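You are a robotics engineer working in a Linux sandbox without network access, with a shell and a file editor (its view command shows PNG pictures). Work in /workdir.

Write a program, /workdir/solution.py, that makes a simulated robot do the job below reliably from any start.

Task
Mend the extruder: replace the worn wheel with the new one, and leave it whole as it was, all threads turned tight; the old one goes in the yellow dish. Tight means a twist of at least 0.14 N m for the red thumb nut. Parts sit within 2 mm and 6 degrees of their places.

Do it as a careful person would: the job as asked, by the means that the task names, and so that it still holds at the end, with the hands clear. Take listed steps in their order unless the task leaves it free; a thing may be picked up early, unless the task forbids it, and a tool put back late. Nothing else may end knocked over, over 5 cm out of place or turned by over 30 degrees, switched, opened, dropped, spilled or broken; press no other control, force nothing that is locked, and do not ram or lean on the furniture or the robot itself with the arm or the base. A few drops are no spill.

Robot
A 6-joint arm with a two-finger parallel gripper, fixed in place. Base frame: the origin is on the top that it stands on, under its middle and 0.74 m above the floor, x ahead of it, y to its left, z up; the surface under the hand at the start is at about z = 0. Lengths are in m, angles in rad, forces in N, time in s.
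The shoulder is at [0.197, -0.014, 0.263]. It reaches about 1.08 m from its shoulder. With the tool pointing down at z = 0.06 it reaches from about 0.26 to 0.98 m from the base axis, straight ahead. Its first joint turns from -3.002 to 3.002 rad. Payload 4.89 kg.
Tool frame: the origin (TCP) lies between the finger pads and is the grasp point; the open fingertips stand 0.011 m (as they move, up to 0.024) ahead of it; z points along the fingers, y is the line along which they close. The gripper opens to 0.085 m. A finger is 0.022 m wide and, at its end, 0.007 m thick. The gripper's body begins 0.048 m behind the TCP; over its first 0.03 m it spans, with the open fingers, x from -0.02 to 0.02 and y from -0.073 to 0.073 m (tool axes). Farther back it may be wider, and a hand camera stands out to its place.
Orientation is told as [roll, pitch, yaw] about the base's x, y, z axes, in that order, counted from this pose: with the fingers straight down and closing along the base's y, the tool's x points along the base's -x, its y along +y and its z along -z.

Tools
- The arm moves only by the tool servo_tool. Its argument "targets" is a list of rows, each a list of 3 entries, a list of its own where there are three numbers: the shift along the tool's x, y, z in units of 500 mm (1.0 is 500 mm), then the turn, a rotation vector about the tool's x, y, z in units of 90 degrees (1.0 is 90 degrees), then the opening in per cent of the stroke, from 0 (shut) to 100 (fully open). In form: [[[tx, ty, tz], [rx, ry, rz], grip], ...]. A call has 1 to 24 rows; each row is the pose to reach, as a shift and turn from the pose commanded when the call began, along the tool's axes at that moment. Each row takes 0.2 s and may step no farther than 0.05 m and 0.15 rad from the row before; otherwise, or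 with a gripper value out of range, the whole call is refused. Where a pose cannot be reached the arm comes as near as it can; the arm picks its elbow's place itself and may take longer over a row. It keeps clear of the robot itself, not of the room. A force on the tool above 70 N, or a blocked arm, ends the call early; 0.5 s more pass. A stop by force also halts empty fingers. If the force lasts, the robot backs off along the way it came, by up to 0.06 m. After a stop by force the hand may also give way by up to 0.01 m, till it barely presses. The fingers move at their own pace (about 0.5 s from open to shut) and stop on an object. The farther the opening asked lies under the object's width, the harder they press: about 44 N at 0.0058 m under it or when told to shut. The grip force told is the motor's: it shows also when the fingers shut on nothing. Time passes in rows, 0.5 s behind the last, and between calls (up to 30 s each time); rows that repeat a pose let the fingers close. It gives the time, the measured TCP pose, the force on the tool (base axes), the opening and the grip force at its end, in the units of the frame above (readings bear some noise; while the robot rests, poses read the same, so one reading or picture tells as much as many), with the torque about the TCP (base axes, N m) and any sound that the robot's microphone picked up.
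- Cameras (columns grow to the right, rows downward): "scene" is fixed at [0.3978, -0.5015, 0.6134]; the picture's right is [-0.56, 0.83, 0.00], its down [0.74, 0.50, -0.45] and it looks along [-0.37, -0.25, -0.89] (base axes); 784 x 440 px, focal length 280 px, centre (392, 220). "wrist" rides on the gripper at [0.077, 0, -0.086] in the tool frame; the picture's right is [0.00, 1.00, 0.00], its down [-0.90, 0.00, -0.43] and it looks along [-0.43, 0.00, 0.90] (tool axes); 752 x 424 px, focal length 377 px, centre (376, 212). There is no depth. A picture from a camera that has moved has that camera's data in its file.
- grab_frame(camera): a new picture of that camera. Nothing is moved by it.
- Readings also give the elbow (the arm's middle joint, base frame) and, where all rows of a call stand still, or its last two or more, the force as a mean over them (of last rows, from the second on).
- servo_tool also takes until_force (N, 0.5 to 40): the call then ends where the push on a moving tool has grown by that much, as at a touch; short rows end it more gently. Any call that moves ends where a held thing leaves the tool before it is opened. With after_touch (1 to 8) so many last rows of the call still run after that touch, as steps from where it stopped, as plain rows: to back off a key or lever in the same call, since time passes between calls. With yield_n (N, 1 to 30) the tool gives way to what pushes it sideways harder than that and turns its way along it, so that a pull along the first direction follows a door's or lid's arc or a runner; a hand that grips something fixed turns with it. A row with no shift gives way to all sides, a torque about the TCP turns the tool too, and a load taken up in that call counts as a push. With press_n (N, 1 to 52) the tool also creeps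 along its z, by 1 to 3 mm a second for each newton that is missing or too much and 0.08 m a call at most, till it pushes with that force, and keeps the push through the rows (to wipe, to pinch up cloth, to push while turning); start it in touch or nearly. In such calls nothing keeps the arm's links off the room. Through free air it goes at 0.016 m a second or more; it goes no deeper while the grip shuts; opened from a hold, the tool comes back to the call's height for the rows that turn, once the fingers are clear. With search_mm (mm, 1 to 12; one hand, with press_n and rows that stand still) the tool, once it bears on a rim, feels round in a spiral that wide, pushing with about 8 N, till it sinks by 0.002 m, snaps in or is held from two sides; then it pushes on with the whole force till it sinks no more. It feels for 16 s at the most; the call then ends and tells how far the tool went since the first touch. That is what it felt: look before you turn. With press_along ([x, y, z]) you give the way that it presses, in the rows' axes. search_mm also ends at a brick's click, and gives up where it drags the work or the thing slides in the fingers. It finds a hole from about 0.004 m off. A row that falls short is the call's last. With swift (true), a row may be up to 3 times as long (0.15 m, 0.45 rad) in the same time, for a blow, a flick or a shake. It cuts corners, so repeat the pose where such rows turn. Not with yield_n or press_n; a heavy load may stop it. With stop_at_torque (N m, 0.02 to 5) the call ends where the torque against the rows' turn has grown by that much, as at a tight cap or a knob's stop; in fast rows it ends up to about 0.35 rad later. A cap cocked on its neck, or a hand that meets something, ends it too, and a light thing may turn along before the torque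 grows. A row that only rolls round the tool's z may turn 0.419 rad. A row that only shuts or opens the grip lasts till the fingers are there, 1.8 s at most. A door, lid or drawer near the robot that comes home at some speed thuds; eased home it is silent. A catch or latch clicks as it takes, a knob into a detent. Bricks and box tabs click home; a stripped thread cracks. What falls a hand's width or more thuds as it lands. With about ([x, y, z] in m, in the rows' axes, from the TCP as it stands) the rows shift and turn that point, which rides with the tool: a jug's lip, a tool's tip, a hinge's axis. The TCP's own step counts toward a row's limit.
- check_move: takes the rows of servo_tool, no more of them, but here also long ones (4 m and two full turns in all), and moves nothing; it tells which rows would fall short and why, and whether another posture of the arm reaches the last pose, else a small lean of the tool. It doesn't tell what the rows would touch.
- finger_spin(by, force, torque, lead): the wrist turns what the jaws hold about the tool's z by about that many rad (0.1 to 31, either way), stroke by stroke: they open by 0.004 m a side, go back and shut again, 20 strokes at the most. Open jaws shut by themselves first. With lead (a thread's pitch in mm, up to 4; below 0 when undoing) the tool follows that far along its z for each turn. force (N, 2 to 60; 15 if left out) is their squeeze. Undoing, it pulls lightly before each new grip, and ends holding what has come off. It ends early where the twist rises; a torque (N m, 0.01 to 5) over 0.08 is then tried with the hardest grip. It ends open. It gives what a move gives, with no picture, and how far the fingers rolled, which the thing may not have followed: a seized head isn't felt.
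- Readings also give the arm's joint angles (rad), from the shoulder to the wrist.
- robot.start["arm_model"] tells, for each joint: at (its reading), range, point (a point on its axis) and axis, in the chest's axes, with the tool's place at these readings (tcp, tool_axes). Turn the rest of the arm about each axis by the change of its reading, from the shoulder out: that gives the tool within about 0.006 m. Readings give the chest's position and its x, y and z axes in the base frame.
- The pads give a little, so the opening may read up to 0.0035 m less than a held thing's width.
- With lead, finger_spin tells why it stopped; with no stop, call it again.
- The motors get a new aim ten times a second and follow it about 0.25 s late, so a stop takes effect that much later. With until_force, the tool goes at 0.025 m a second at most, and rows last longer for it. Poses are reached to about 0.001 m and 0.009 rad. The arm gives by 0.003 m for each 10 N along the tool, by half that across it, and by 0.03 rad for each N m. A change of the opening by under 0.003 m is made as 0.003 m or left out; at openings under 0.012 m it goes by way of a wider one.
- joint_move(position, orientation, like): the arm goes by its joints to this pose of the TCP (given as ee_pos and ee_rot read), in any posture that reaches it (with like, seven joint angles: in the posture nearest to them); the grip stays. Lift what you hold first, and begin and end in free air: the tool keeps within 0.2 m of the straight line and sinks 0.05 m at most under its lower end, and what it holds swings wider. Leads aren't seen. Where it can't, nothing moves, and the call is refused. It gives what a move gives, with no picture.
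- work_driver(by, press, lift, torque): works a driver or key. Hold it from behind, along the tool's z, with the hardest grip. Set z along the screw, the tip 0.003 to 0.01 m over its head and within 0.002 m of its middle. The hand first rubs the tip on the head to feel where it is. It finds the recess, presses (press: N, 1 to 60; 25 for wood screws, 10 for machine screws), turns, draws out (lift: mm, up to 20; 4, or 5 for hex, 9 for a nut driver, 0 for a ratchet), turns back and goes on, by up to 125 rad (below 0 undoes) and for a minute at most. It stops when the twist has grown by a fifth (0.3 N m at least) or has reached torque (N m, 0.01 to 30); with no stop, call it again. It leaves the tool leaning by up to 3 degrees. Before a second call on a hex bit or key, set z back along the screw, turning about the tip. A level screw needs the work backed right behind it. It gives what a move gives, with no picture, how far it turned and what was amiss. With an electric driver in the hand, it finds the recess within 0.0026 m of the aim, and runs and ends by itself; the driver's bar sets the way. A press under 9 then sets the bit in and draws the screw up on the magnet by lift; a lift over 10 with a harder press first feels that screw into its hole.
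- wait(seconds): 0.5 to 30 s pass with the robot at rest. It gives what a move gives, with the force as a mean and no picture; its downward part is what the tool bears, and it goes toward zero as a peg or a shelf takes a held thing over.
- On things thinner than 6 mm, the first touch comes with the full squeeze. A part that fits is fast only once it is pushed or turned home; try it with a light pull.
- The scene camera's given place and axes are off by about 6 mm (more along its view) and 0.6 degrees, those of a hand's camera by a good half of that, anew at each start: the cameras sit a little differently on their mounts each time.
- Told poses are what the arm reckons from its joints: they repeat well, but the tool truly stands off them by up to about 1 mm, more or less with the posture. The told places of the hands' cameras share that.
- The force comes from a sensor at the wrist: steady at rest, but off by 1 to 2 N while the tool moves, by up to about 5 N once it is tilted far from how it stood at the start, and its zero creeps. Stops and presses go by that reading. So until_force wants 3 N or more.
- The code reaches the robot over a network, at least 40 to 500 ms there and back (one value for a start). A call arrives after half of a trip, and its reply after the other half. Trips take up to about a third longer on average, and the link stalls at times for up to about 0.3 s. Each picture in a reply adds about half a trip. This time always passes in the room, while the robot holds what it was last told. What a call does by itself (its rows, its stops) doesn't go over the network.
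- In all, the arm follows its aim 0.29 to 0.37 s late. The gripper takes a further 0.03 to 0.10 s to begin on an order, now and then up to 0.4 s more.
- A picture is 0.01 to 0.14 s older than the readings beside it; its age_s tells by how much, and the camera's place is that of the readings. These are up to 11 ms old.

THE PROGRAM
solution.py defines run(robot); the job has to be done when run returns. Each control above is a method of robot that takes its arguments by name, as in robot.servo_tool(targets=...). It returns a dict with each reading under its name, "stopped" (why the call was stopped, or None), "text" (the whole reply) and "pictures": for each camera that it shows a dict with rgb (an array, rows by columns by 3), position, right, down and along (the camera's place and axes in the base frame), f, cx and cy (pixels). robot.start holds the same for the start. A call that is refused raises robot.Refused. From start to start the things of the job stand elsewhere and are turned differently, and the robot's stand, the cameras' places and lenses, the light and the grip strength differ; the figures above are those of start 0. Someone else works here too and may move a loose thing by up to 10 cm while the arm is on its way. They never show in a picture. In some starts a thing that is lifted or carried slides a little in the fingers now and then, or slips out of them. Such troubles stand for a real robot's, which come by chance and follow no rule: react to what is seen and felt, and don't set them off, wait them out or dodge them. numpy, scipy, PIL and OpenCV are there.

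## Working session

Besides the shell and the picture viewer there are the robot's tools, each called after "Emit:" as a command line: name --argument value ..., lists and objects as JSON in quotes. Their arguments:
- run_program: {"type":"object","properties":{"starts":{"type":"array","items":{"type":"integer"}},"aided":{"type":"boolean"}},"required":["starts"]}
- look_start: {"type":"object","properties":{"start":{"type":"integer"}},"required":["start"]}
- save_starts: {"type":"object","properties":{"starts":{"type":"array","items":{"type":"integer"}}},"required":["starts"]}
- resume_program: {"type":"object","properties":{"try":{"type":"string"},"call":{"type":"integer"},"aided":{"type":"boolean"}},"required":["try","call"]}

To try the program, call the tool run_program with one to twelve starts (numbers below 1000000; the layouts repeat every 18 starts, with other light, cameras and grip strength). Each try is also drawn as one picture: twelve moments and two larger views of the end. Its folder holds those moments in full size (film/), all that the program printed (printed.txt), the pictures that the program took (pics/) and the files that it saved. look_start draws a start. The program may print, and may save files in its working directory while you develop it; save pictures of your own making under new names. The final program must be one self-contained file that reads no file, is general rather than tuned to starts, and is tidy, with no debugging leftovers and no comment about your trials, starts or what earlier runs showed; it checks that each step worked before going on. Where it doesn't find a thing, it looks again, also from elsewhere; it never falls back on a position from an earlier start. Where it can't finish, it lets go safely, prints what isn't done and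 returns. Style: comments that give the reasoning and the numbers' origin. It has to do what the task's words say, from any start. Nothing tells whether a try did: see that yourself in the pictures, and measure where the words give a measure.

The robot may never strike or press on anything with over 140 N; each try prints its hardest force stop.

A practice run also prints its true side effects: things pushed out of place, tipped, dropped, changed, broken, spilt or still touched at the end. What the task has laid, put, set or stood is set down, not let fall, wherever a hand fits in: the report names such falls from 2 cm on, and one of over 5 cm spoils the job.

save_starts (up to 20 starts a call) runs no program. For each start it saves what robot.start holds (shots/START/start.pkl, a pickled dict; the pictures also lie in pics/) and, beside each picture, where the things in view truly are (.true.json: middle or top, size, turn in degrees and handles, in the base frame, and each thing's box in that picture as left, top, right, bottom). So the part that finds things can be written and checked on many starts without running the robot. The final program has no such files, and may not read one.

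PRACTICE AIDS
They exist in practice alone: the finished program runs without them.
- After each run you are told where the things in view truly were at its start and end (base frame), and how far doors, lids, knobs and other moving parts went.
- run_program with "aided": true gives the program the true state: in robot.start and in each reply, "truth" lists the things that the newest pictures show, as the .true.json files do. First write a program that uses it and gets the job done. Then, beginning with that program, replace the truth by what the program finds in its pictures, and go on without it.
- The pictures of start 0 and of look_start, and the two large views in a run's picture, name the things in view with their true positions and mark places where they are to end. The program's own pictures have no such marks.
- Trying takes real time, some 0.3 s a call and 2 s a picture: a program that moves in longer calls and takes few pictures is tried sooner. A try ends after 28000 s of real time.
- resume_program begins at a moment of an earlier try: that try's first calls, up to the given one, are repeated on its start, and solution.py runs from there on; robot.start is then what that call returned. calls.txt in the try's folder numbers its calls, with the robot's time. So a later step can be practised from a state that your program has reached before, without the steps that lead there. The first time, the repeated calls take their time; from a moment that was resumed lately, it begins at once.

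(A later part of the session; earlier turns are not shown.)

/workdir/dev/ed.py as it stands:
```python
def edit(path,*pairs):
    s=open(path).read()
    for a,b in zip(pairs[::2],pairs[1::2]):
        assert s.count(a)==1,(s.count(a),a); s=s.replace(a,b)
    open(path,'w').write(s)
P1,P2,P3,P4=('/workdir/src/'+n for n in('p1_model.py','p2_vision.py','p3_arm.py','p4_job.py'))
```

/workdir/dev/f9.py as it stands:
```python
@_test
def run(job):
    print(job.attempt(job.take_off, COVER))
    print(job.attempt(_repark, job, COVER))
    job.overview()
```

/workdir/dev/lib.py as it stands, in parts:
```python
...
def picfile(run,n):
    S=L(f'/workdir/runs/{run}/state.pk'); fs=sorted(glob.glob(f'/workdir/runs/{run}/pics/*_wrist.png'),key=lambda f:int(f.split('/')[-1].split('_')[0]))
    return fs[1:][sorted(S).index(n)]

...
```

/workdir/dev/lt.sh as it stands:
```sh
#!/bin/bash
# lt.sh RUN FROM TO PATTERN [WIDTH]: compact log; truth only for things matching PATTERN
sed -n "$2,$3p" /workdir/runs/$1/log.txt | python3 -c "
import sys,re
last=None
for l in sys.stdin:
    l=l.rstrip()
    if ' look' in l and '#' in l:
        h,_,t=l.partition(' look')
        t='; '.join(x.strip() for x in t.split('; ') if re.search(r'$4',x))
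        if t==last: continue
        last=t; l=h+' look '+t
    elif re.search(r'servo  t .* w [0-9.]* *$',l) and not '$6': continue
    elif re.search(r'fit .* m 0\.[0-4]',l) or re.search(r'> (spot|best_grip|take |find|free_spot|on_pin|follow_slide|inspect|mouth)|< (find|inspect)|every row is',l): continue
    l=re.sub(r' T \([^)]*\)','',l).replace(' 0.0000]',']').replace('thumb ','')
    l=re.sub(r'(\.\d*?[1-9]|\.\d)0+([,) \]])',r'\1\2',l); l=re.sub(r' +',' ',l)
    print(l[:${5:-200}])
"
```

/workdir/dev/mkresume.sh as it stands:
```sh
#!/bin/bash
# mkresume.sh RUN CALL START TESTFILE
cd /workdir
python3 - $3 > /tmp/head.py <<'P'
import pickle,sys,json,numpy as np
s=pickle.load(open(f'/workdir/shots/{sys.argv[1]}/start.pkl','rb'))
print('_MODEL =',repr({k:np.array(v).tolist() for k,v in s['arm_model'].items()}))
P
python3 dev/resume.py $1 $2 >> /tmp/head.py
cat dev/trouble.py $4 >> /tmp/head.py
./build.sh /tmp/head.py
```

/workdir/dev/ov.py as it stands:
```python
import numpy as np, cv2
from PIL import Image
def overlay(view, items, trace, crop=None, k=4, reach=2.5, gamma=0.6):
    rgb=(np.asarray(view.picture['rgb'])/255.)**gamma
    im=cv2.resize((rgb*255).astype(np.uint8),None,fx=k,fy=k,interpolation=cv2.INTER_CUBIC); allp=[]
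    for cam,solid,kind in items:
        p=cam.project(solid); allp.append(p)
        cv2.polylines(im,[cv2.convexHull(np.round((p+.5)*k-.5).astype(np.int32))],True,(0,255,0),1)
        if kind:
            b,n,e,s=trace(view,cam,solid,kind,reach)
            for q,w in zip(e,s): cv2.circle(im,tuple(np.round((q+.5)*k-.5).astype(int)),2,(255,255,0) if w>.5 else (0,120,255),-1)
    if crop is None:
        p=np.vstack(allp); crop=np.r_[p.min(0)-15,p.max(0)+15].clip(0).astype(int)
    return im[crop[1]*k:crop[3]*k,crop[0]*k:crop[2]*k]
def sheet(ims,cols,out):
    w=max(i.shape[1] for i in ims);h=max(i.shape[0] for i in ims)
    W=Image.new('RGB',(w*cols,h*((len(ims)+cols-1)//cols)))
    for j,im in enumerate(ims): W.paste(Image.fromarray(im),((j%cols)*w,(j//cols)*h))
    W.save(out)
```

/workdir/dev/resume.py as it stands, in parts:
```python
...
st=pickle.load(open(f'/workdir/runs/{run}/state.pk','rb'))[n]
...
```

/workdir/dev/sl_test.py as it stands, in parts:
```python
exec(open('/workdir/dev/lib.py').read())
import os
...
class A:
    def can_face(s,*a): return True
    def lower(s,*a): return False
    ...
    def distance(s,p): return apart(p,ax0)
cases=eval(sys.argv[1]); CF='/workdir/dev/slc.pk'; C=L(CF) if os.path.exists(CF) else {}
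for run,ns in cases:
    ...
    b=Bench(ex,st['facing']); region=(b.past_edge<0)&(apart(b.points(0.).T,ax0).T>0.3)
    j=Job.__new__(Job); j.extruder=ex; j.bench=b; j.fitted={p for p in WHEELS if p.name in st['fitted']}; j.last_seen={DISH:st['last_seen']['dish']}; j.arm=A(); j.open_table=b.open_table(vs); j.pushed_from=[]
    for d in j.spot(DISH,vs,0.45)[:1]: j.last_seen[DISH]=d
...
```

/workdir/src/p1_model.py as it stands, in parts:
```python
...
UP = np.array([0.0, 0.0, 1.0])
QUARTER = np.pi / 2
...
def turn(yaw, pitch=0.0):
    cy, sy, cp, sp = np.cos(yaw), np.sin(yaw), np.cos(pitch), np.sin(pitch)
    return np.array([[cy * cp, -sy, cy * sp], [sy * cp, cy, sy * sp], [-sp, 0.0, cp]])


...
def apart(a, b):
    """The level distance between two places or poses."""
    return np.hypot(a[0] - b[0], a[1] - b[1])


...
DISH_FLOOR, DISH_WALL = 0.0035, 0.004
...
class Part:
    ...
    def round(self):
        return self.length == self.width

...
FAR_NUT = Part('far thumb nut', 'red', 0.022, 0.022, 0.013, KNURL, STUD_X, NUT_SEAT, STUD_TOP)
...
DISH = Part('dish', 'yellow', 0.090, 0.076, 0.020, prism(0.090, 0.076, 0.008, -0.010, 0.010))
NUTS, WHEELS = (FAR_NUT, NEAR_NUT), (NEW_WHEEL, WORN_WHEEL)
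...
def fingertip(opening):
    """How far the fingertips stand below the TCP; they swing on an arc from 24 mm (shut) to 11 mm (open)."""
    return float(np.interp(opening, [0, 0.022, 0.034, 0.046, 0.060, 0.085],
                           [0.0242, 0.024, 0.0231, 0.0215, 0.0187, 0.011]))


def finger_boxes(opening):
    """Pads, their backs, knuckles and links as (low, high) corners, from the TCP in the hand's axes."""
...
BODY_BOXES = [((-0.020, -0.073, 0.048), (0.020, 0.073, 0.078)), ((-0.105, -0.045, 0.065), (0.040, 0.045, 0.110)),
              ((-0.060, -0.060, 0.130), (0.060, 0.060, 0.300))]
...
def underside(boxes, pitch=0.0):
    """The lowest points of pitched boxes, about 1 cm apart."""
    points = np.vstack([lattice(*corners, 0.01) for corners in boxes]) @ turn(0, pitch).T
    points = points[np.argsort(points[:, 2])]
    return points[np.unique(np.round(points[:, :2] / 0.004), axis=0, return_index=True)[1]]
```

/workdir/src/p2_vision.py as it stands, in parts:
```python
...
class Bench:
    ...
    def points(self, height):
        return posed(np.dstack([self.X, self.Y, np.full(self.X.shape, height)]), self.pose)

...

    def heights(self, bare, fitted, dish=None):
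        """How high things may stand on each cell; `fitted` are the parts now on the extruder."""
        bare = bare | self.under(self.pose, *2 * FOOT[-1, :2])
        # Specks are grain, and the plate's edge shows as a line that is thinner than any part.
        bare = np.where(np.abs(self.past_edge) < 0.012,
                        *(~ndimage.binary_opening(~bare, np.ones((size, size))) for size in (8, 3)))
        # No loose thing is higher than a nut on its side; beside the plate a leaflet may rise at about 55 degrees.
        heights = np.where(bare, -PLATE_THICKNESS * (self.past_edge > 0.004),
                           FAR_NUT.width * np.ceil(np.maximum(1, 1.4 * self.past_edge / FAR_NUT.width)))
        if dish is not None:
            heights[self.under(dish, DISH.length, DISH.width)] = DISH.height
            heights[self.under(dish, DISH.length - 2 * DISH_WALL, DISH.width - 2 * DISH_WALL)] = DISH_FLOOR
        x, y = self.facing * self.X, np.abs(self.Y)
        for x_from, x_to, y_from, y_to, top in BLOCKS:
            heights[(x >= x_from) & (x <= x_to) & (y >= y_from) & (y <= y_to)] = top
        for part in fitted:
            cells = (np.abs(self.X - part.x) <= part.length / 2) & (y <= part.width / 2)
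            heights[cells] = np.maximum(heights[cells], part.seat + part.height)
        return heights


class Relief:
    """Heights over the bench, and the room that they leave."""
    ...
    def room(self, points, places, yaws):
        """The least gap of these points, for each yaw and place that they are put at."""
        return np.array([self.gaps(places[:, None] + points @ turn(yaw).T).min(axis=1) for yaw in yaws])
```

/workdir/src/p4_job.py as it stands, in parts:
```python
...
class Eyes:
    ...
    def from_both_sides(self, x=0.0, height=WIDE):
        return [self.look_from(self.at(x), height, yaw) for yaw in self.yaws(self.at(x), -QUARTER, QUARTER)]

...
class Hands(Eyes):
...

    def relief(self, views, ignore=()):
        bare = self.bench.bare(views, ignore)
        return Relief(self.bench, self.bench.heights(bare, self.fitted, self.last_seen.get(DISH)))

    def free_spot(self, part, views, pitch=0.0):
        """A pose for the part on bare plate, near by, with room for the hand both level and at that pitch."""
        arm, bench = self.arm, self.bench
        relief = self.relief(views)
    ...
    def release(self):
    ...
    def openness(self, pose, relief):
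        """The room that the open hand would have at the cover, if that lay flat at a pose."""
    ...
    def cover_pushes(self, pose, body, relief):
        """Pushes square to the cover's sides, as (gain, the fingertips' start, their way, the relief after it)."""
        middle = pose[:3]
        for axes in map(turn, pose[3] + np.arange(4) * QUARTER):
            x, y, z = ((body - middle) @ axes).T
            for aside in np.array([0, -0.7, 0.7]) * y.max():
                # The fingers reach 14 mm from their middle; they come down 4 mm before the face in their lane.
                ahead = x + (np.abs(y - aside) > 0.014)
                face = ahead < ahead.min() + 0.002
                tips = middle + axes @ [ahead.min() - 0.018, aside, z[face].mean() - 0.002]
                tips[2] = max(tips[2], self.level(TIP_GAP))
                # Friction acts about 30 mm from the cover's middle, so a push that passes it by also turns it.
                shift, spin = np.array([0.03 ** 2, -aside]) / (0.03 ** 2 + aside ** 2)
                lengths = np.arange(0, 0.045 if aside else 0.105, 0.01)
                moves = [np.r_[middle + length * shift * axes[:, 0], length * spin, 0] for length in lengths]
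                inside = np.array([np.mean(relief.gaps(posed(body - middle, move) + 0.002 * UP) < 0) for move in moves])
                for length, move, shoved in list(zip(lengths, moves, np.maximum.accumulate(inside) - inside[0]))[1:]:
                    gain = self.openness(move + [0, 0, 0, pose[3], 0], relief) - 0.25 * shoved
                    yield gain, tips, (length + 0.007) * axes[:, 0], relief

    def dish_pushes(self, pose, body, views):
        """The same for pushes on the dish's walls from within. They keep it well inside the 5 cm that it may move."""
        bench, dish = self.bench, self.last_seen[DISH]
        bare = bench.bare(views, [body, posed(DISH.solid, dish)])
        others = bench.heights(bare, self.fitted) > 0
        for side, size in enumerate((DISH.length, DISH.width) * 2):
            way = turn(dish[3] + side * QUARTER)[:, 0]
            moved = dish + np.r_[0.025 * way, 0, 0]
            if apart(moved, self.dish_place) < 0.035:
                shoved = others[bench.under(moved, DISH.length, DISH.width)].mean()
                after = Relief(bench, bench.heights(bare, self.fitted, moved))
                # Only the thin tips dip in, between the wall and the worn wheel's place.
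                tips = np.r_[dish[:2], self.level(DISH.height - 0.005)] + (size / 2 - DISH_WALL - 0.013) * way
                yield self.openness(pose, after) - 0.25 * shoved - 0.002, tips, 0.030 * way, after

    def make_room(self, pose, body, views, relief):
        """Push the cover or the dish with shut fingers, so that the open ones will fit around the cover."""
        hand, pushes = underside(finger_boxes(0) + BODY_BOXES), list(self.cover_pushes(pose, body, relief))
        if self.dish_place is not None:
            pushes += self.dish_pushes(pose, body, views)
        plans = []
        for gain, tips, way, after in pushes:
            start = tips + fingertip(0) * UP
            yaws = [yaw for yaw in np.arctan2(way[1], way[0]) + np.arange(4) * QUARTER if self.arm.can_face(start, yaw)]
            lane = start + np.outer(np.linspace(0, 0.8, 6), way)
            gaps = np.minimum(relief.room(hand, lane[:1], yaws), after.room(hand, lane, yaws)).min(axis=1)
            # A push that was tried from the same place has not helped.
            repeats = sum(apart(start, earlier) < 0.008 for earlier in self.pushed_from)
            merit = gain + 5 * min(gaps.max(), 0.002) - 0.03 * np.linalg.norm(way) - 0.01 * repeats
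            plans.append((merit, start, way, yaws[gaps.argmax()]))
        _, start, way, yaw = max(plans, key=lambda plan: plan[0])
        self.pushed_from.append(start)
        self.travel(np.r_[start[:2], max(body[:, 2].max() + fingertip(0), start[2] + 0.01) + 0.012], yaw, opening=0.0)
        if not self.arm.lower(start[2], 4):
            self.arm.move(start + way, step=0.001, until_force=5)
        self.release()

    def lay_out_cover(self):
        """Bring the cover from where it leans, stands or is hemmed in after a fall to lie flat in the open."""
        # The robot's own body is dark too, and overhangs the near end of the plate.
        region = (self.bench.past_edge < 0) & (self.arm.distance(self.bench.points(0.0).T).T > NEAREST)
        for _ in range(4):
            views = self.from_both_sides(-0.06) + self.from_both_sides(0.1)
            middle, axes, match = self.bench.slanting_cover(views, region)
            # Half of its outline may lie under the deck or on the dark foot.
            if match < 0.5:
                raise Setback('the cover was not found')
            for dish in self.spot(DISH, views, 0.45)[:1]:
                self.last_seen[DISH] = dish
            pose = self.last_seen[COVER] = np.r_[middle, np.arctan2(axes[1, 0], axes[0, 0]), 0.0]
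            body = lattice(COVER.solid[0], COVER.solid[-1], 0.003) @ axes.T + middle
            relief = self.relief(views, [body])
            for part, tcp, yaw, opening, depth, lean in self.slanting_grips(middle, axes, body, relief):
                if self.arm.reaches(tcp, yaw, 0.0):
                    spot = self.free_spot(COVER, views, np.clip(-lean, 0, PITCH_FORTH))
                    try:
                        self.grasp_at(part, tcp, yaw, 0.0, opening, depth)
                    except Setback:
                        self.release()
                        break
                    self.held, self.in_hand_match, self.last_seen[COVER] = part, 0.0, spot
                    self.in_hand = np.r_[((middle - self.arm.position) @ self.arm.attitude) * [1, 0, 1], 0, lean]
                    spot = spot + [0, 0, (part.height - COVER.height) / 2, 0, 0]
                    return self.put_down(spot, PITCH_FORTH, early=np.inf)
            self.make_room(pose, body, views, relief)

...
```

```bash
cd /workdir; dev/lt.sh 038_start57 1 2000 'cover|dish' 190 | grep -v "fit dark\|< spot\|fit yellow\|fit orange\|extruder \[\|out of reach" | cut -c1-190 | head -90
```

```text
LEAFLET (0.313, 0.364, 0.133)
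#3 look r cover [0.432, 0.184, 0.018] y-32.0 t5; ow dish [0.365, 0.151, 0.02] y-44.0 t0
> take_off cover
 < free_spot [0.5434 0.2756 0.014 0.7877]
 < on_pin None
 > lay_out_cover
 slanting [0.4327 0.1831 0.0189] [0.0937 0.0471 0.9945] match 0.7918
 > slanting_grips [0.4327 0.1831 0.0189] <<run_path>.Relief object at 0x7f60a93c3b10>
 < slanting_grips ()
 > make_room [0.4327 0.1831 0.0189 -0.5537] (V53, V56, V59, V62) <<run_path>.Relief object at 0x7f60a93c3b10>
 #65 servo {'until_force': 4} t 670.6 (0.3501, 0.1373, 0.0484) (-0.002, 0.001, 2.38) F (0.0, -0.5, 0.7) w 0.0000
 #66 servo {'until_force': 5} t 675.0 (0.3379, 0.125, 0.0491) (-0.002, 0.001, 2.38) F (0.4, -0.1, 0.3) w 0.0 STOP touch
 #70 look r cover [0.432, 0.184, 0.018] y-32.0 t5; ow dish [0.357, 0.144, 0.02] y-43.0 t0
 slanting [0.4325 0.1835 0.018] [0.0845 0.0317 0.9959] match 0.8334
 > slanting_grips [0.4325 0.1835 0.018] <<run_path>.Relief object at 0x7f60a935b240>
 < slanting_grips ()
 > make_room [0.4325 0.1835 0.018 2.5852] (V70, V73, V76, V79) <<run_path>.Relief object at 0x7f60a935b240>
 #82 servo {'until_force': 4} t 720.4 (0.4252, 0.2365, 0.0361) (0.004, 0.0, 2.587) F (-0.2, -0.3, 0.9) w 0.0000
 #83 servo {'until_force': 5} t 724.5 (0.4157, 0.2222, 0.0362) (-0.005, -0.001, 2.587) F (0.2, 0.3, 0.7) w 0.0000
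 #87 look r cover [0.425, 0.174, 0.019] y-34.0 t5; ow dish [0.357, 0.144, 0.02] y-43.0 t0
 slanting [0.4262 0.1735 0.0189] [0.0834 0.0512 0.9952] match 0.7623
 > slanting_grips [0.4262 0.1735 0.0189] <<run_path>.Relief object at 0x7f60b958ea80>
 < slanting_grips ()
 > make_room [0.4262 0.1735 0.0189 -0.5903] (V87, V90, V93, V96) <<run_path>.Relief object at 0x7f60b958ea80>
 #99 servo {'until_force': 4} t 771.4 (0.3746, 0.1583, 0.0391) (-0.002, 0.002, 0.979) F (-0.2, -0.2, 0.5) w 0.0000
 #100 servo {'until_force': 5} t 777.0 (0.3868, 0.1777, 0.0391) (-0.002, 0.002, 0.979) F (-0.3, -0.5, 0.5) w 0.0000
 #101 servo {'until_force': 5} t 782.5 (0.3999, 0.1978, 0.0388) (-0.002, 0.002, 0.979) F (-0.8, -0.8, 0.5) w 0.0000
 #104 look r cover [0.448, 0.202, 0.018] y-47.0 t5; ow dish [0.382, 0.184, 0.02] y-47.0 t0
 slanting [0.4484 0.2014 0.0179] [0.0885 0.039 0.9953] match 0.7016
 > slanting_grips [0.4484 0.2014 0.0179] <<run_path>.Relief object at 0x7f60a8ccfdd0>
 < slanting_grips ()
 > make_room [0.4484 0.2014 0.0179 -0.8233] (V104, V107, V110, V113) <<run_path>.Relief object at 0x7f60a8ccfdd0>
 #116 servo {'until_force': 4} t 823.1 (0.3655, 0.1716, 0.0489) (0.0, 0.002, 2.319) F (-0.1, -0.1, 0.8) w 0.0000
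 #117 servo {'until_force': 5} t 826.3 (0.358, 0.1646, 0.0493) (0.0, 0.002, 2.319) F (-0.3, 0.2, 0.6) w 0.0 STOP touch
 #120 look r cover [0.448, 0.202, 0.018] y-47.0 t5; ow dish [0.379, 0.182, 0.02] y-47.0 t0
 <! find Setback('the cover was not found')
<! take_off Setback('the cover was not found')
> take_off cover
 < free_spot [0.5504 0.2827 0.014 0.7863]
 < on_pin None
 > lay_out_cover
 slanting [0.4485 0.2018 0.0178] [0.0929 0.0061 0.9957] match 0.8176
 > slanting_grips [0.4485 0.2018 0.0178] <<run_path>.Relief object at 0x7f60a8891130>
 < slanting_grips ()
 > make_room [0.4485 0.2018 0.0178 2.3135] (V209, V212, V215, V218) <<run_path>.Relief object at 0x7f60a8891130>
 #221 servo {'until_force': 4} t 1040.6 (0.3638, 0.1676, 0.0488) (0.0, 0.002, 2.323) F (0.0, -0.2, 0.9) w 0.0000
 #222 servo {'until_force': 5} t 1043.8 (0.3557, 0.1594, 0.0494) (0.0, 0.002, 2.323) F (0.3, -0.1, 0.6) w 0.0 STOP touch
 #226 look r cover [0.448, 0.202, 0.018] y-47.0 t5; ow dish [0.376, 0.179, 0.02] y-47.0 t0
 slanting [0.4484 0.2015 0.018] [0.0967 0.0184 0.9951] match 0.8662
 > slanting_grips [0.4484 0.2015 0.018] <<run_path>.Relief object at 0x7f60a892ebd0>
 < slanting_grips ()
 > make_room [0.4484 0.2015 0.018 -0.8281] (V226, V229, V232, V235) <<run_path>.Relief object at 0x7f60a892ebd0>
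 #239 servo {'until_force': 4} t 1094.8 (0.5064, 0.1622, 0.0453) (0.0, -0.002, -2.4) F (-0.2, -0.1, 0.9) w 0.0000
 #240 servo {'until_force': 5} t 1099.2 (0.4951, 0.1745, 0.0454) (0.002, -0.002, -2.4) F (-0.1, 0.1, 0.4) w 0.0000
 #243 look r cover [0.445, 0.205, 0.018] y-47.0 t5; ow dish [0.376, 0.179, 0.02] y-47.0 t0
 slanting [0.4454 0.2048 0.0176] [0.0929 0.0076 0.9956] match 0.8667
 > slanting_grips [0.4454 0.2048 0.0176] <<run_path>.Relief object at 0x7f60a8888750>
 < slanting_grips ()
 > make_room [0.4454 0.2048 0.0176 2.3165] (V243, V246, V249, V252) <<run_path>.Relief object at 0x7f60a8888750>
 #256 servo {'until_force': 4} t 1148.2 (0.4919, 0.1543, 0.0448) (0.0, 0.001, -2.396) F (0.2, 0.0, 1.0) w 0.0000
 #257 servo {'until_force': 5} t 1152.5 (0.4802, 0.167, 0.0446) (0.0, 0.001, -2.396) F (0.2, -0.3, 1.1) w 0.0000
 #260 look r cover [0.442, 0.208, 0.018] y-47.0 t5; ow dish [0.376, 0.179, 0.02] y-47.0 t0
 slanting [0.4416 0.208 0.0172] [0.0843 0.0291 0.996] match 0.8975
 > slanting_grips [0.4416 0.208 0.0172] <<run_path>.Relief object at 0x7f60a8c72430>
 < slanting_grips ()
 > make_room [0.4416 0.208 0.0172 2.311] (V260, V263, V266, V269) <<run_path>.Relief object at 0x7f60a8c72430>
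 #273 servo {'until_force': 4} t 1201.4 (0.4993, 0.1686, 0.0443) (0.0, -0.002, -2.396) F (-0.3, 0.0, 0.8) w 0.0000
 #274 servo {'until_force': 5} t 1205.5 (0.488, 0.1812, 0.0434) (0.0, -0.002, -2.396) F (0.2, -0.3, 0.6) w 0.0000
 #277 look r cover [0.438, 0.211, 0.017] y-47.0 t5; ow dish [0.376, 0.179, 0.02] y-47.0 t0
 <! find Setback('the cover was not found')
<! take_off Setback('the cover was not found')
> take_off cover
 < free_spot [0.5504 0.2827 0.014 0.7869]
 < on_pin None
 > lay_out_cover
 slanting [0.4379 0.2117 0.0164] [0.0805 0.0343 0.9962] match 0.8923
 > slanting_grips [0.4379 0.2117 0.0164] <<run_path>.Relief object at 0x7f60a88888a0>
 < slanting_grips ()
 > make_room [0.4379 0.2117 0.0164 2.3153] (V379, V382, V385, V388) <<run_path>.Relief object at 0x7f60a88888a0>
 #391 servo {'until_force': 4} t 1460.4 (0.3599, 0.1662, 0.0485) (0.0, 0.002, 2.323) F (0.2, -0.7, 1.2) w 0.0000
 #392 servo {'until_force': 5} t 1464.4 (0.349, 0.1568, 0.0493) (0.0, 0.002, 2.323) F (0.1, -0.7, 1.0) w 0.0 STOP touch
 #396 look r cover [0.438, 0.211, 0.017] y-47.0 t5; ow dish [0.37, 0.173, 0.02] y-47.0 t0
 slanting [0.4381 0.2114 0.017] [0.0782 0.0484 0.9958] match 0.9159
 > slanting_grips [0.4381 0.2114 0.017] <<run_path>.Relief object at 0x7f60a8c72430>
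 < slanting_grips ()
 > make_room [0.4381 0.2114 0.017 2.3118] (V396, V399, V402, V405) <<run_path>.Relief object at 0x7f60a8c72430>
 #408 servo {'until_force': 4} t 1508.8 (0.3524, 0.16, 0.0488) (0.0, 0.0, 2.325) F (0.8, -0.3, 1.0) w 0.0000
 #409 servo {'until_force': 5} t 1514.4 (0.3353, 0.1443, 0.0495) (-0.002, 0.0, 2.325) F (1.2, 0.3, 0.5) w 0.0000
 #410 servo {'until_force': 5} t 1516.1 (0.3331, 0.1425, 0.0491) (0.0, 0.0, 2.325) F (-0.2, -0.4, 2.2) w 0.0 STOP touch
 #414 look r cover [0.438, 0.211, 0.017] y-47.0 t5; ow dish [0.355, 0.159, 0.02] y-47.0 t0
```

```bash
cd /workdir && python3 - <<'E'
exec(open('/workdir/dev/ed.py').read())
edit(P4,'''            yaws = [yaw for yaw in np.arctan2(way[1], way[0]) + np.arange(4) * QUARTER if self.arm.can_face(start, yaw)]
            lane = start + np.outer(np.linspace(0, 0.8, 6), way)
            gaps = np.minimum(relief.room(hand, lane[:1], yaws), after.room(hand, lane, yaws)).min(axis=1)
            # A push that was tried from the same place has not helped.
            repeats = sum(apart(start, earlier) < 0.008 for earlier in self.pushed_from)
            merit = gain + 5 * min(gaps.max(), 0.002) - 0.03 * np.linalg.norm(way) - 0.01 * repeats
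            plans.append((merit, start, way, yaws[gaps.argmax()]))
''','''            lane = start + np.outer(np.linspace(0, 0.8, 9), way)
            yaws = np.arctan2(way[1], way[0]) + np.arange(4) * QUARTER
            gaps = np.minimum(relief.room(hand, lane[:1], yaws), after.room(hand, lane, yaws)).min(axis=1)
            # The fingers' flat sides push better than their sloping backs, and a push tried before has not helped.
            repeats = sum(apart(start, earlier) < 0.008 for earlier in self.pushed_from)
            merits = (gain + 20 * np.minimum(gaps - 0.001, 0) - 0.02 * np.linalg.norm(way) - 0.01 * repeats
                      - 0.005 * (np.arange(4) % 2) - ~self.arm.can_face(start, yaws))
            plans.append((merits.max(), start, way, yaws[merits.argmax()]))
''','''step=0.001, until_force=5)
        self.release()

    def lay_out''','''step=0.001, until_force=8)
        self.release()

    def lay_out''','''        for _ in range(4):
            views = self.from_both_sides(-0.06)''','''        for _ in range(6):
            views = self.from_both_sides(-0.06)''',
'''list(zip(lengths, moves, np.maximum.accumulate(inside) - inside[0]))[1:]''','''list(zip(lengths, moves, np.maximum.accumulate(inside) - inside[0]))[2:]''',
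'''(length + 0.007) * axes[:, 0], relief''','''(length + 0.010) * axes[:, 0], relief''',
'''(size / 2 - DISH_WALL - 0.013) * way''','''(size / 2 - DISH_WALL - 0.014) * way''','''tips, 0.030 * way, after''','''tips, 0.028 * way, after''')
edit('/workdir/dev/sl_test.py','def can_face(s,*a): return True','def can_face(s,p,y): return np.ones(np.shape(y),bool)')
E
python3 dev/sl_test.py "(('036_start57',(145,148,151,154)),('038_start57',(70,73,76,79)),('038_start57',(87,90,93,96)),('038_start57',(209,212,215,218)),('038_start57',(260,263,266,269)),('036_start55',(165,168,171,174)),('036_start55',(266,269,272,275)),('036_start55',(739,742,745,748)))" 2>&1 | tail -8 | cut -c1-120
```

```text
036_start57 145 [0.4328 0.1833 0.0187] [0.09 0.06 0.99] 0.8 grips 0 push [-0.019 -0.02   0.   ] 1.6s
038_start57 70 [0.5239 0.0452 0.0361] [0.36 0.28 0.89] 0.29 grips 23 push [-0.018 -0.024  0.   ] 1.7s
038_start57 87 [0.506  0.04   0.1158] [0.87 0.16 0.47] 0.31 grips 44 push [-0.012 -0.028  0.   ] 1.8s
038_start57 209 [0.485  0.0257 0.0256] [0.15 0.02 0.99] 0.32 grips 13 push [-0.019  0.02   0.   ] 1.6s
038_start57 260 [ 0.3778 -0.0956  0.0165] [0.09 0.03 1.  ] 0.24 grips 34 push [-0.022 -0.02   0.   ] 1.7s
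036_start55 165 [0.5249 0.2162 0.0276] [0.19 0.22 0.96] 0.86 grips 0 push [ 0.036 -0.06   0.   ] 1.5s
036_start55 266 [0.502  0.2366 0.016 ] [0.06 0.01 1.  ] 0.8 grips 0 push [ 0.071 -0.071  0.   ] 1.6s
036_start55 739 [0.5474 0.2076 0.0133] [0.01 0.02 1.  ] 0.93 grips 0 push [ 0.036 -0.035  0.   ] 1.6s
```

View /workdir/dev/lean50.png

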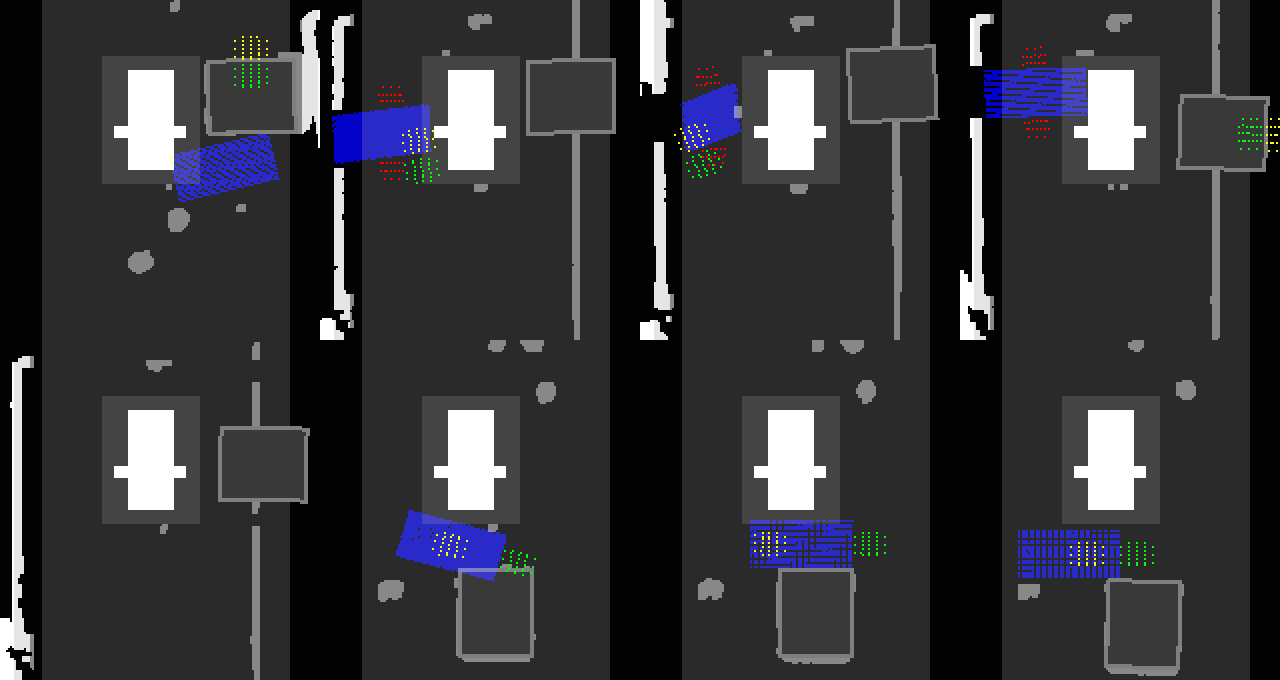

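```bash
cd /workdir && ls runs/038_start57/pics/*_wrist.png | wc -l; python3 - <<'E'
import pickle
print(len(pickle.load(open('/workdir/runs/038_start57/state.pk','rb'))))
exec(open('/workdir/dev/ed.py').read())
edit('/workdir/dev/lib.py',"fs[1:][sorted(S).index(n)]","fs[-len(S):][sorted(S).index(n)]")
C=pickle.load(open('/workdir/dev/slc.pk','rb')); pickle.dump({k:v for k,v in C.items() if k[0][:3]!='038'},open('/workdir/dev/slc.pk','wb'))
E
ls runs/038_start57/pics | head -4;ls runs/038_start57/pics | tail -4; python3 dev/sl_test.py "(('038_start57',(70,73,76,79)),('038_start57',(87,90,93,96)),('038_start57',(209,212,215,218)),('038_start57',(260,263,266,269)))" 2>&1 | tail -8 | cut -c1-120; dev/mkresume.sh 036_start57 92 57 dev/f9.py
```

```text
156
156
114_wrist.json
114_wrist.png
117_wrist.json
117_wrist.png
590_wrist.json
590_wrist.png
596_wrist.json
596_wrist.png
038_start57 70 [0.4325 0.1835 0.018 ] [0.08 0.03 1.  ] 0.83 grips 0 push [-0.019 -0.021  0.   ] 1.6s
038_start57 87 [0.4261 0.1735 0.0189] [0.08 0.05 1.  ] 0.76 grips 0 push [-0.019 -0.02   0.   ] 1.7s
038_start57 209 [0.4485 0.2017 0.0178] [0.09 0.   1.  ] 0.82 grips 0 push [-0.02  -0.019  0.   ] 1.6s
038_start57 260 [0.4416 0.208  0.0172] [0.08 0.03 1.  ] 0.9 grips 0 push [-0.02 -0.02  0.  ] 1.5s
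1600 solution.py
```

View /workdir/dev/lean50.png

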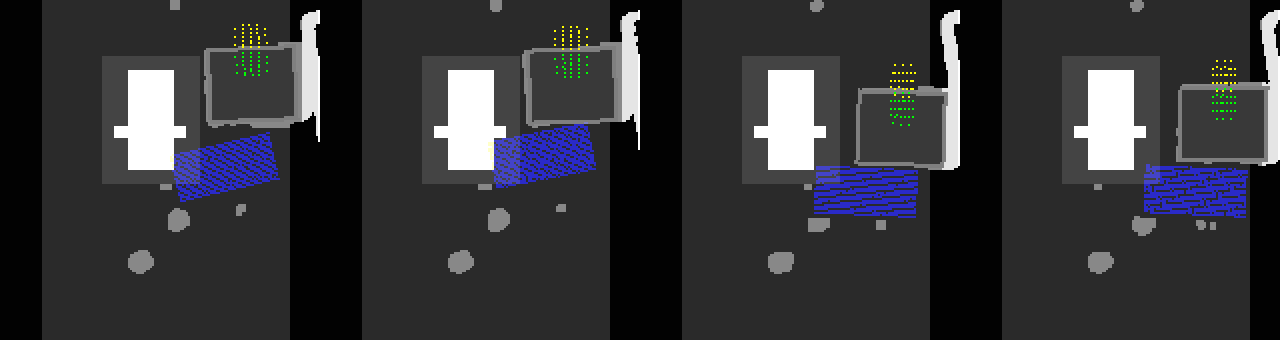

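```bash
cd /workdir && python3 - <<'E'
exec(open('/workdir/dev/ed.py').read())
edit(P2,'''    def heights(self, bare, fitted, dish=None):
        """How high things may stand on each cell; `fitted` are the parts now on the extruder."""''','''    def heights(self, bare, fitted, dish=None, loose=()):
        """How high things may stand on each cell; `fitted` are the parts on the extruder, `loose` small ones' poses."""''',
'''        x, y = self.facing * self.X, np.abs(self.Y)
''','''        for pose in loose:
            cells = apart(self.points(0.0).T, pose).T < FAR_NUT.width / 2
            heights[cells] = np.maximum(heights[cells], FAR_NUT.width)
        x, y = self.facing * self.X, np.abs(self.Y)
''')
edit(P4,'''    def relief(self, views, ignore=()):
        bare = self.bench.bare(views, ignore)
        return Relief(self.bench, self.bench.heights(bare, self.fitted, self.last_seen.get(DISH)))
''','''    def relief(self, views, ignore=()):
        """What stands on the bench, but for some solids. Glare can hide a small part, so known ones count as well."""
        loose = [pose for part, pose in self.last_seen.items() if part.round and part not in {self.held, *self.fitted}
                 and all(apart(pose, solid.mean(axis=0)) > 0.01 for solid in ignore)]
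        bare = self.bench.bare(views, ignore)
        return Relief(self.bench, self.bench.heights(bare, self.fitted, self.last_seen.get(DISH), loose))
''','''(size / 2 - DISH_WALL - 0.014) * way''','''(size / 2 - DISH_WALL - 0.015) * way''','''tips, 0.028 * way, after''','''tips, 0.029 * way, after''')
edit('/workdir/dev/sl_test.py',"j.last_seen={DISH:st['last_seen']['dish']};","j.last_seen={p:st['last_seen'][p.name] for p in NUTS+WHEELS+(DISH,) if p.name in st['last_seen']}; j.held=None;")
E
python3 dev/sl_test.py "(('038_start57',(70,73,76,79)),('038_start57',(87,90,93,96)),('038_start57',(209,212,215,218)),('038_start57',(260,263,266,269)))" 2>&1 | tail -8 | cut -c1-120; dev/mkresume.sh 036_start57 92 57 dev/f9.py
cat > dev/rl.sh <<'E'
#!/bin/bash
/workdir/dev/lt.sh $1 ${2:-1} ${3:-9000} 'cover|dish' 170 | grep -v "fit dark\|< spot\|fit yellow\|fit orange\|extruder \[\|out of reach\|> slanting_grips\|in_hand\|follow_slide\|on_pin\|> grasp \|LEAFLET\|> take_off\|> pick_up\|> lay_out\|slanting_grips ()" | grep -v "until_force.* w [0-9.]*$" | sed 's/(V[0-9].*//; s/r cover/C/; s/ow dish/D/; s/servo {.until_force.: /u/' | cut -c1-150
E
chmod +x dev/rl.sh
```

```text
038_start57 70 [0.4325 0.1835 0.018 ] [0.08 0.03 1.  ] 0.83 grips 0 push [-0.02  -0.021  0.   ] 1.6s
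038_start57 87 [0.4261 0.1735 0.0189] [0.08 0.05 1.  ] 0.76 grips 0 push [-0.02  -0.021  0.   ] 1.6s
038_start57 209 [0.4485 0.2017 0.0178] [0.09 0.   1.  ] 0.82 grips 0 push [-0.021 -0.02   0.   ] 1.6s
038_start57 260 [0.4416 0.208  0.0172] [0.08 0.03 1.  ] 0.9 grips 0 push [-0.021 -0.02   0.   ] 1.6s
1606 solution.py
```

Emit:
resume_program --try "036_start57" --call 91 --aided true

```text
start 57: the program ran to its end; ended at 1621 s after 454 calls; force stops 0; side effects: none; picture: runs/039_start57/film.png
truly, at the start (base frame, m): new wheel middle [0.502, 0.188, 0.017], turned 73.0 degrees; extruder cover middle [0.453, 0.099, 0.087], turned 45.0 degrees; red thumb nut middle [0.426, 0.072, 0.098], turned 45.0 degrees; red thumb nut middle [0.479, 0.126, 0.098], turned 45.0 degrees; feed scrap top [0.365, 0.151, 0.013], turned -44.0 degrees; extruder middle [0.453, 0.099, 0.056], turned 45.0 degrees; repair jig plate middle [0.442, 0.11, 0.01], turned 45.0 degrees; yellow dish middle [0.365, 0.151, 0.02], turned -44.0 degrees
truly, at the end (base frame, m): new wheel middle [0.503, 0.189, 0.017], turned 73.0 degrees; extruder cover middle [0.564, 0.283, 0.014], turned 45.0 degrees; red thumb nut middle [0.558, 0.191, 0.016], turned 134.0 degrees; red thumb nut middle [0.478, 0.244, 0.016], turned 50.0 degrees; worn wheel middle [0.452, 0.099, 0.073], turned 45.0 degrees; feed scrap top [0.345, 0.131, 0.013], turned -42.0 degrees; extruder middle [0.452, 0.099, 0.056], turned 45.0 degrees; repair jig plate middle [0.442, 0.11, 0.01], turned 45.0 degrees; yellow dish middle [0.345, 0.131, 0.02], turned -42.0 degrees; extruder leaflet middle [0.313, 0.364, 0.133], turned 54.0 degrees
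Setback: the cover was not found.
Setback: a part slipped out of the fingers.
True
Setback: a part slipped out of the fingers.
Setback: a part slipped out of the fingers.
True
```

```bash
cd /workdir && dev/rl.sh 039_start57 | head -70
```

```text
#3 look C [0.432, 0.184, 0.018] y-32.0 t5; D [0.365, 0.151, 0.02] y-44.0 t0
 < free_spot [0.5434 0.2756 0.014 0.7877]
 slanting [0.4327 0.1832 0.0184] [0.0867 0.0209 0.996] match 0.7907
 > make_room [0.4327 0.1832 0.0184 -0.5539] 
 #82 look C [0.432, 0.184, 0.018] y-32.0 t5; D [0.348, 0.133, 0.02] y-44.0 t0
 slanting [0.4328 0.1832 0.019] [0.0923 0.059 0.994] match 0.8106
 > make_room [0.4328 0.1832 0.019 -0.5549] 
 #99 look C [0.432, 0.184, 0.018] y-32.0 t5; D [0.364, 0.15, 0.02] y-43.0 t0
 slanting [0.4327 0.1833 0.0189] [0.0899 0.0461 0.9949] match 0.8077
 > make_room [0.4327 0.1833 0.0189 2.5873] 
 #117 look C [0.432, 0.184, 0.018] y-32.0 t5; D [0.348, 0.132, 0.02] y-43.0 t0
 slanting [0.4325 0.1833 0.0187] [0.0933 0.0418 0.9948] match 0.8226
 > make_room [0.4325 0.1833 0.0187 -0.556] 
 #134 look C [0.432, 0.184, 0.018] y-32.0 t5; D [0.363, 0.149, 0.02] y-42.0 t0
 slanting [0.4326 0.1834 0.0185] [0.0864 0.031 0.9958] match 0.8316
 > make_room [0.4326 0.1834 0.0185 -0.5548] 
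 #151 look C [0.442, 0.193, 0.018] y-43.0 t5; D [0.379, 0.168, 0.02] y-43.0 t0
 slanting [0.4422 0.1924 0.0187] [0.0882 0.0511 0.9948] match 0.6452
 > make_room [0.4422 0.1924 0.0187 2.4024] 
 #169 look C [0.442, 0.193, 0.018] y-43.0 t5; D [0.363, 0.15, 0.02] y-43.0 t0
 <! find Setback('the cover was not found')
<! take_off Setback('the cover was not found')
 < free_spot [0.5434 0.2756 0.014 0.7859]
 slanting [0.4421 0.1926 0.0177] [0.0915 0.0118 0.9957] match 0.8181
 < slanting_grips ((cover, [0.4494 0.1859 0.0335], -0.7438, 0.0579, 0.015, -0.0916), (cover, [0.4494 0.1859 0.0378], -0.7438, 0.0579, 0.0107, -0.0916)
 < free_spot [0.5221 0.2827 0.014 0.7854]
 > grasp_at cover [0.4494 0.1859 0.0335] -0.7438 0.0 0.0579 0.0150
 > put_down [0.5221 0.2827 0.014 0.7854] 0.8500
 #282 servo t 1237.2 (0.4493, 0.1857, 0.0974) (0.002, -0.002, -0.745) F (0.1, -0.2, 0.1) w 0.0361 STOP stopped in row 6: the held thing left the tool;
 <! put_down Setback('a part slipped out of the fingers')
 <! lay_out_cover Setback('a part slipped out of the fingers')
 <! find Setback('a part slipped out of the fingers')
<! take_off Setback('a part slipped out of the fingers')
> empty_hand cover
 #286 look C [0.444, 0.19, 0.019] y-39.0 t6; D [0.363, 0.15, 0.02] y-43.0 t0
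 < free_spot [0.5434 0.2756 0.014 0.7854]
 slanting [0.4442 0.1896 0.0184] [0.0995 0.0265 0.9947] match 0.8307
 > make_room [0.4442 0.1896 0.0184 -0.6846] 
 #358 look C [0.444, 0.19, 0.019] y-39.0 t6; D [0.345, 0.131, 0.02] y-42.0 t0
 slanting [0.4442 0.1895 0.0182] [0.0926 0.0156 0.9956] match 0.8416
 > make_room [0.4442 0.1895 0.0182 -0.6857] 
 #375 look C [0.461, 0.201, 0.018] y-64.0 t6; D [0.345, 0.131, 0.02] y-42.0 t0
 slanting [0.4608 0.2008 0.0169] [0.0868 0.022 0.996] match 0.8427
 < slanting_grips ((cover, [0.4608 0.2008 0.0335], -1.12, 0.058, 0.0142, -0.0869), (cover, [0.4565 0.2098 0.0335], -1.12, 0.058, 0.0142, -0.0869), (co
 < free_spot [0.5575 0.2757 0.014 0.7858]
 > grasp_at cover [0.4608 0.2008 0.0335] -1.12 0.0 0.058 0.0142
 > put_down [0.5575 0.2757 0.014 0.7858] 0.8500
 #395 look C [0.558, 0.276, 0.046] y45.0 t1; D [0.345, 0.131, 0.02] y-42.0 t0
 #397 u4} t 1523.8 (0.5588, 0.2765, 0.0316) (0.0, 0.093, 0.786) F (0.5, -0.1, 1.2) w 0.046 STOP touch
 #401 look C [0.558, 0.276, 0.014] y45.0 t0; D [0.345, 0.131, 0.02] y-42.0 t0
 < best_grip (0.7894, 0.0, 0.0412)
 > grasp_at cover [0.5579 0.2753 0.0335] 0.7894 0.0 0.058 0.0090
 #416 look C [0.557, 0.276, 0.014] y45.0 t0; D [0.345, 0.131, 0.02] y-42.0 t0
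#417 servo t 1559.7 (0.5577, 0.2757, 0.1119) (0.0, -0.001, 0.792) F (0.3, -0.2, 0.4) w 0.0363 STOP stopped in row 5: the held thing left the tool; the
> empty_hand cover
 #420 look C [0.557, 0.275, 0.014] y45.0 t0; D [0.345, 0.131, 0.02] y-42.0 t0
 < best_grip (0.7901, 0.0, 0.0412)
 > grasp_at cover [0.5574 0.2752 0.0335] 0.7901 0.0 0.058 0.0090
 #429 look C [0.558, 0.275, 0.014] y45.0 t0; D [0.345, 0.131, 0.02] y-42.0 t0
#431 servo t 1580.2 (0.5358, 0.239, 0.1796) (-0.002, 0.002, 1.113) F (0.7, -0.1, 0.2) w 0.0361 heard: thud STOP stopped in row 3: the held thing left 
> empty_hand cover
 #433 look C [0.553, 0.268, 0.014] y49.0 t0; D [0.345, 0.131, 0.02] y-42.0 t0
 < best_grip (0.8637, 0.0, 0.0358)
 > grasp_at cover [0.5534 0.2678 0.0335] 0.8637 0.0 0.058 0.0090
#445 look C [0.45, 0.099, 0.288] y135.0 t0; D [0.345, 0.131, 0.02] y-42.0 t0
< free_spot [0.5646 0.2827 0.014 0.7858]
> put_down [0.5646 0.2827 0.014 0.7858]
 #448 look C [0.564, 0.283, 0.044] y45.0 t0; D [0.345, 0.131, 0.02] y-42.0 t0
 #450 u4} t 1613.8 (0.5643, 0.2829, 0.0338) (0.0, 0.002, 0.785) F (0.4, -0.9, 1.2) w 0.046 STOP touch
#454 look C [0.564, 0.283, 0.014] y45.0 t0; D [0.345, 0.131, 0.02] y-42.0 t0
```

```bash
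cd /workdir && cat >> dev/sl_test.py <<'E'
if len(sys.argv)>2:
    pose=np.r_[mid,np.arctan2(ax[1,0],ax[0,0]),0]; hand=underside(finger_boxes(0) + BODY_BOXES)
    print('now',j.openness(pose,r))
    loc=lambda p: np.round((p-ex[:3])@turn(ex[3]),3)
    for gain,tips,way,after in [*j.cover_pushes(pose,body,r),*j.dish_pushes(pose,body,vs)]:
        start = tips + fingertip(0) * UP; lane = start + np.outer(np.linspace(0, 0.8, 9), way); yaws = np.arctan2(way[1], way[0]) + np.arange(4) * QUARTER
        gaps = np.minimum(r.room(hand, lane[:1], yaws), after.room(hand, lane, yaws)).min(axis=1)
        if np.linalg.norm(way)<0.045: print(loc(tips),np.round(way@turn(ex[3]),3)[:2],'%.4f'%gain,np.round(gaps,3))
E
python3 dev/sl_test.py "(('039_start57',(82,85,88,91)),)" v 2>&1 | tail -32 | cut -c1-120
```

```text
039_start57 82 [0.4328 0.1832 0.019 ] [0.09 0.06 0.99] 0.81 grips 0 push [-0.02  -0.021  0.   ] 1.7s
now -0.007242683676410032
[0.031 0.139 0.003] [ 0.007 -0.029] -0.0270 [-0.022 -0.014  0.002 -0.014]
[0.031 0.139 0.003] [ 0.009 -0.039] -0.0325 [-0.022 -0.014 -0.006 -0.014]
[0.015 0.136 0.004] [ 0.007 -0.029] -0.0088 [-0.022 -0.02  -0.01  -0.02 ]
[0.015 0.136 0.004] [ 0.009 -0.039] -0.0222 [-0.022 -0.02  -0.01  -0.02 ]
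[0.047 0.143 0.003] [ 0.007 -0.029] -0.0203 [-0.013 -0.008  0.002 -0.012]
[0.047 0.143 0.003] [ 0.009 -0.039] -0.0316 [-0.013 -0.008 -0.004 -0.01 ]
[0.006 0.064 0.009] [0.029 0.007] -0.0152 [-0.006 -0.002 -0.006 -0.002]
[0.006 0.064 0.009] [0.039 0.009] -0.0218 [-0.006 -0.002 -0.006 -0.002]
[0.014 0.029 0.012] [0.029 0.007] 0.0028 [-0.025 -0.016 -0.025 -0.016]
[0.014 0.029 0.012] [0.039 0.009] 0.0034 [-0.025 -0.016 -0.025 -0.016]
[-0.002  0.098  0.005] [0.029 0.007] 0.0039 [-0.006 -0.006 -0.006 -0.01 ]
[-0.002  0.098  0.005] [0.039 0.009] 0.0005 [-0.006 -0.006 -0.006 -0.01 ]
[0.062 0.007 0.012] [-0.007  0.029] -0.0063 [-0.024 -0.006 -0.024 -0.006]
[0.062 0.007 0.012] [-0.009  0.039] -0.0072 [-0.024 -0.006 -0.024 -0.006]
[0.078 0.01  0.011] [-0.007  0.029] -0.0045 [-0.012 -0.002 -0.012 -0.002]
[0.078 0.01  0.011] [-0.009  0.039] 0.0023 [-0.012 -0.002 -0.012 -0.002]
[0.046 0.003 0.013] [-0.007  0.029] 0.0044 [-0.024 -0.018 -0.024 -0.018]
[0.046 0.003 0.013] [-0.009  0.039] 0.0023 [-0.024 -0.018 -0.024 -0.018]
[0.086 0.082 0.006] [-0.029 -0.007] -0.0163 [-0.011 -0.011 -0.011 -0.011]
[0.086 0.082 0.006] [-0.039 -0.009] -0.0421 [-0.009 -0.01  -0.009 -0.01 ]
[0.078 0.117 0.003] [-0.029 -0.007] -0.0025 [-0.002 -0.01  -0.002 -0.008]
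[0.078 0.117 0.003] [-0.039 -0.009] -0.0093 [-0.002 -0.01  -0.002 -0.008]
[0.094 0.048 0.009] [-0.029 -0.007] -0.0047 [-0.006 -0.004 -0.006 -0.004]
[0.094 0.048 0.009] [-0.039 -0.009] -0.0096 [-0.007 -0.006 -0.007 -0.006]
[-0.051  0.126  0.015] [-0.001  0.029] -0.0259 [ 0.004 -0.027 -0.022 -0.027]
[-0.069  0.1    0.015] [-0.029 -0.001] -0.0069 [ 0.004 -0.01   0.004  0.008]
[-0.049  0.074  0.015] [ 0.001 -0.029] -0.0431 [ 0.004 -0.006  0.004 -0.006]
[-0.031  0.101  0.015] [0.029 0.001] -0.0091 [ 0.004  0.004  0.004 -0.01 ]
```

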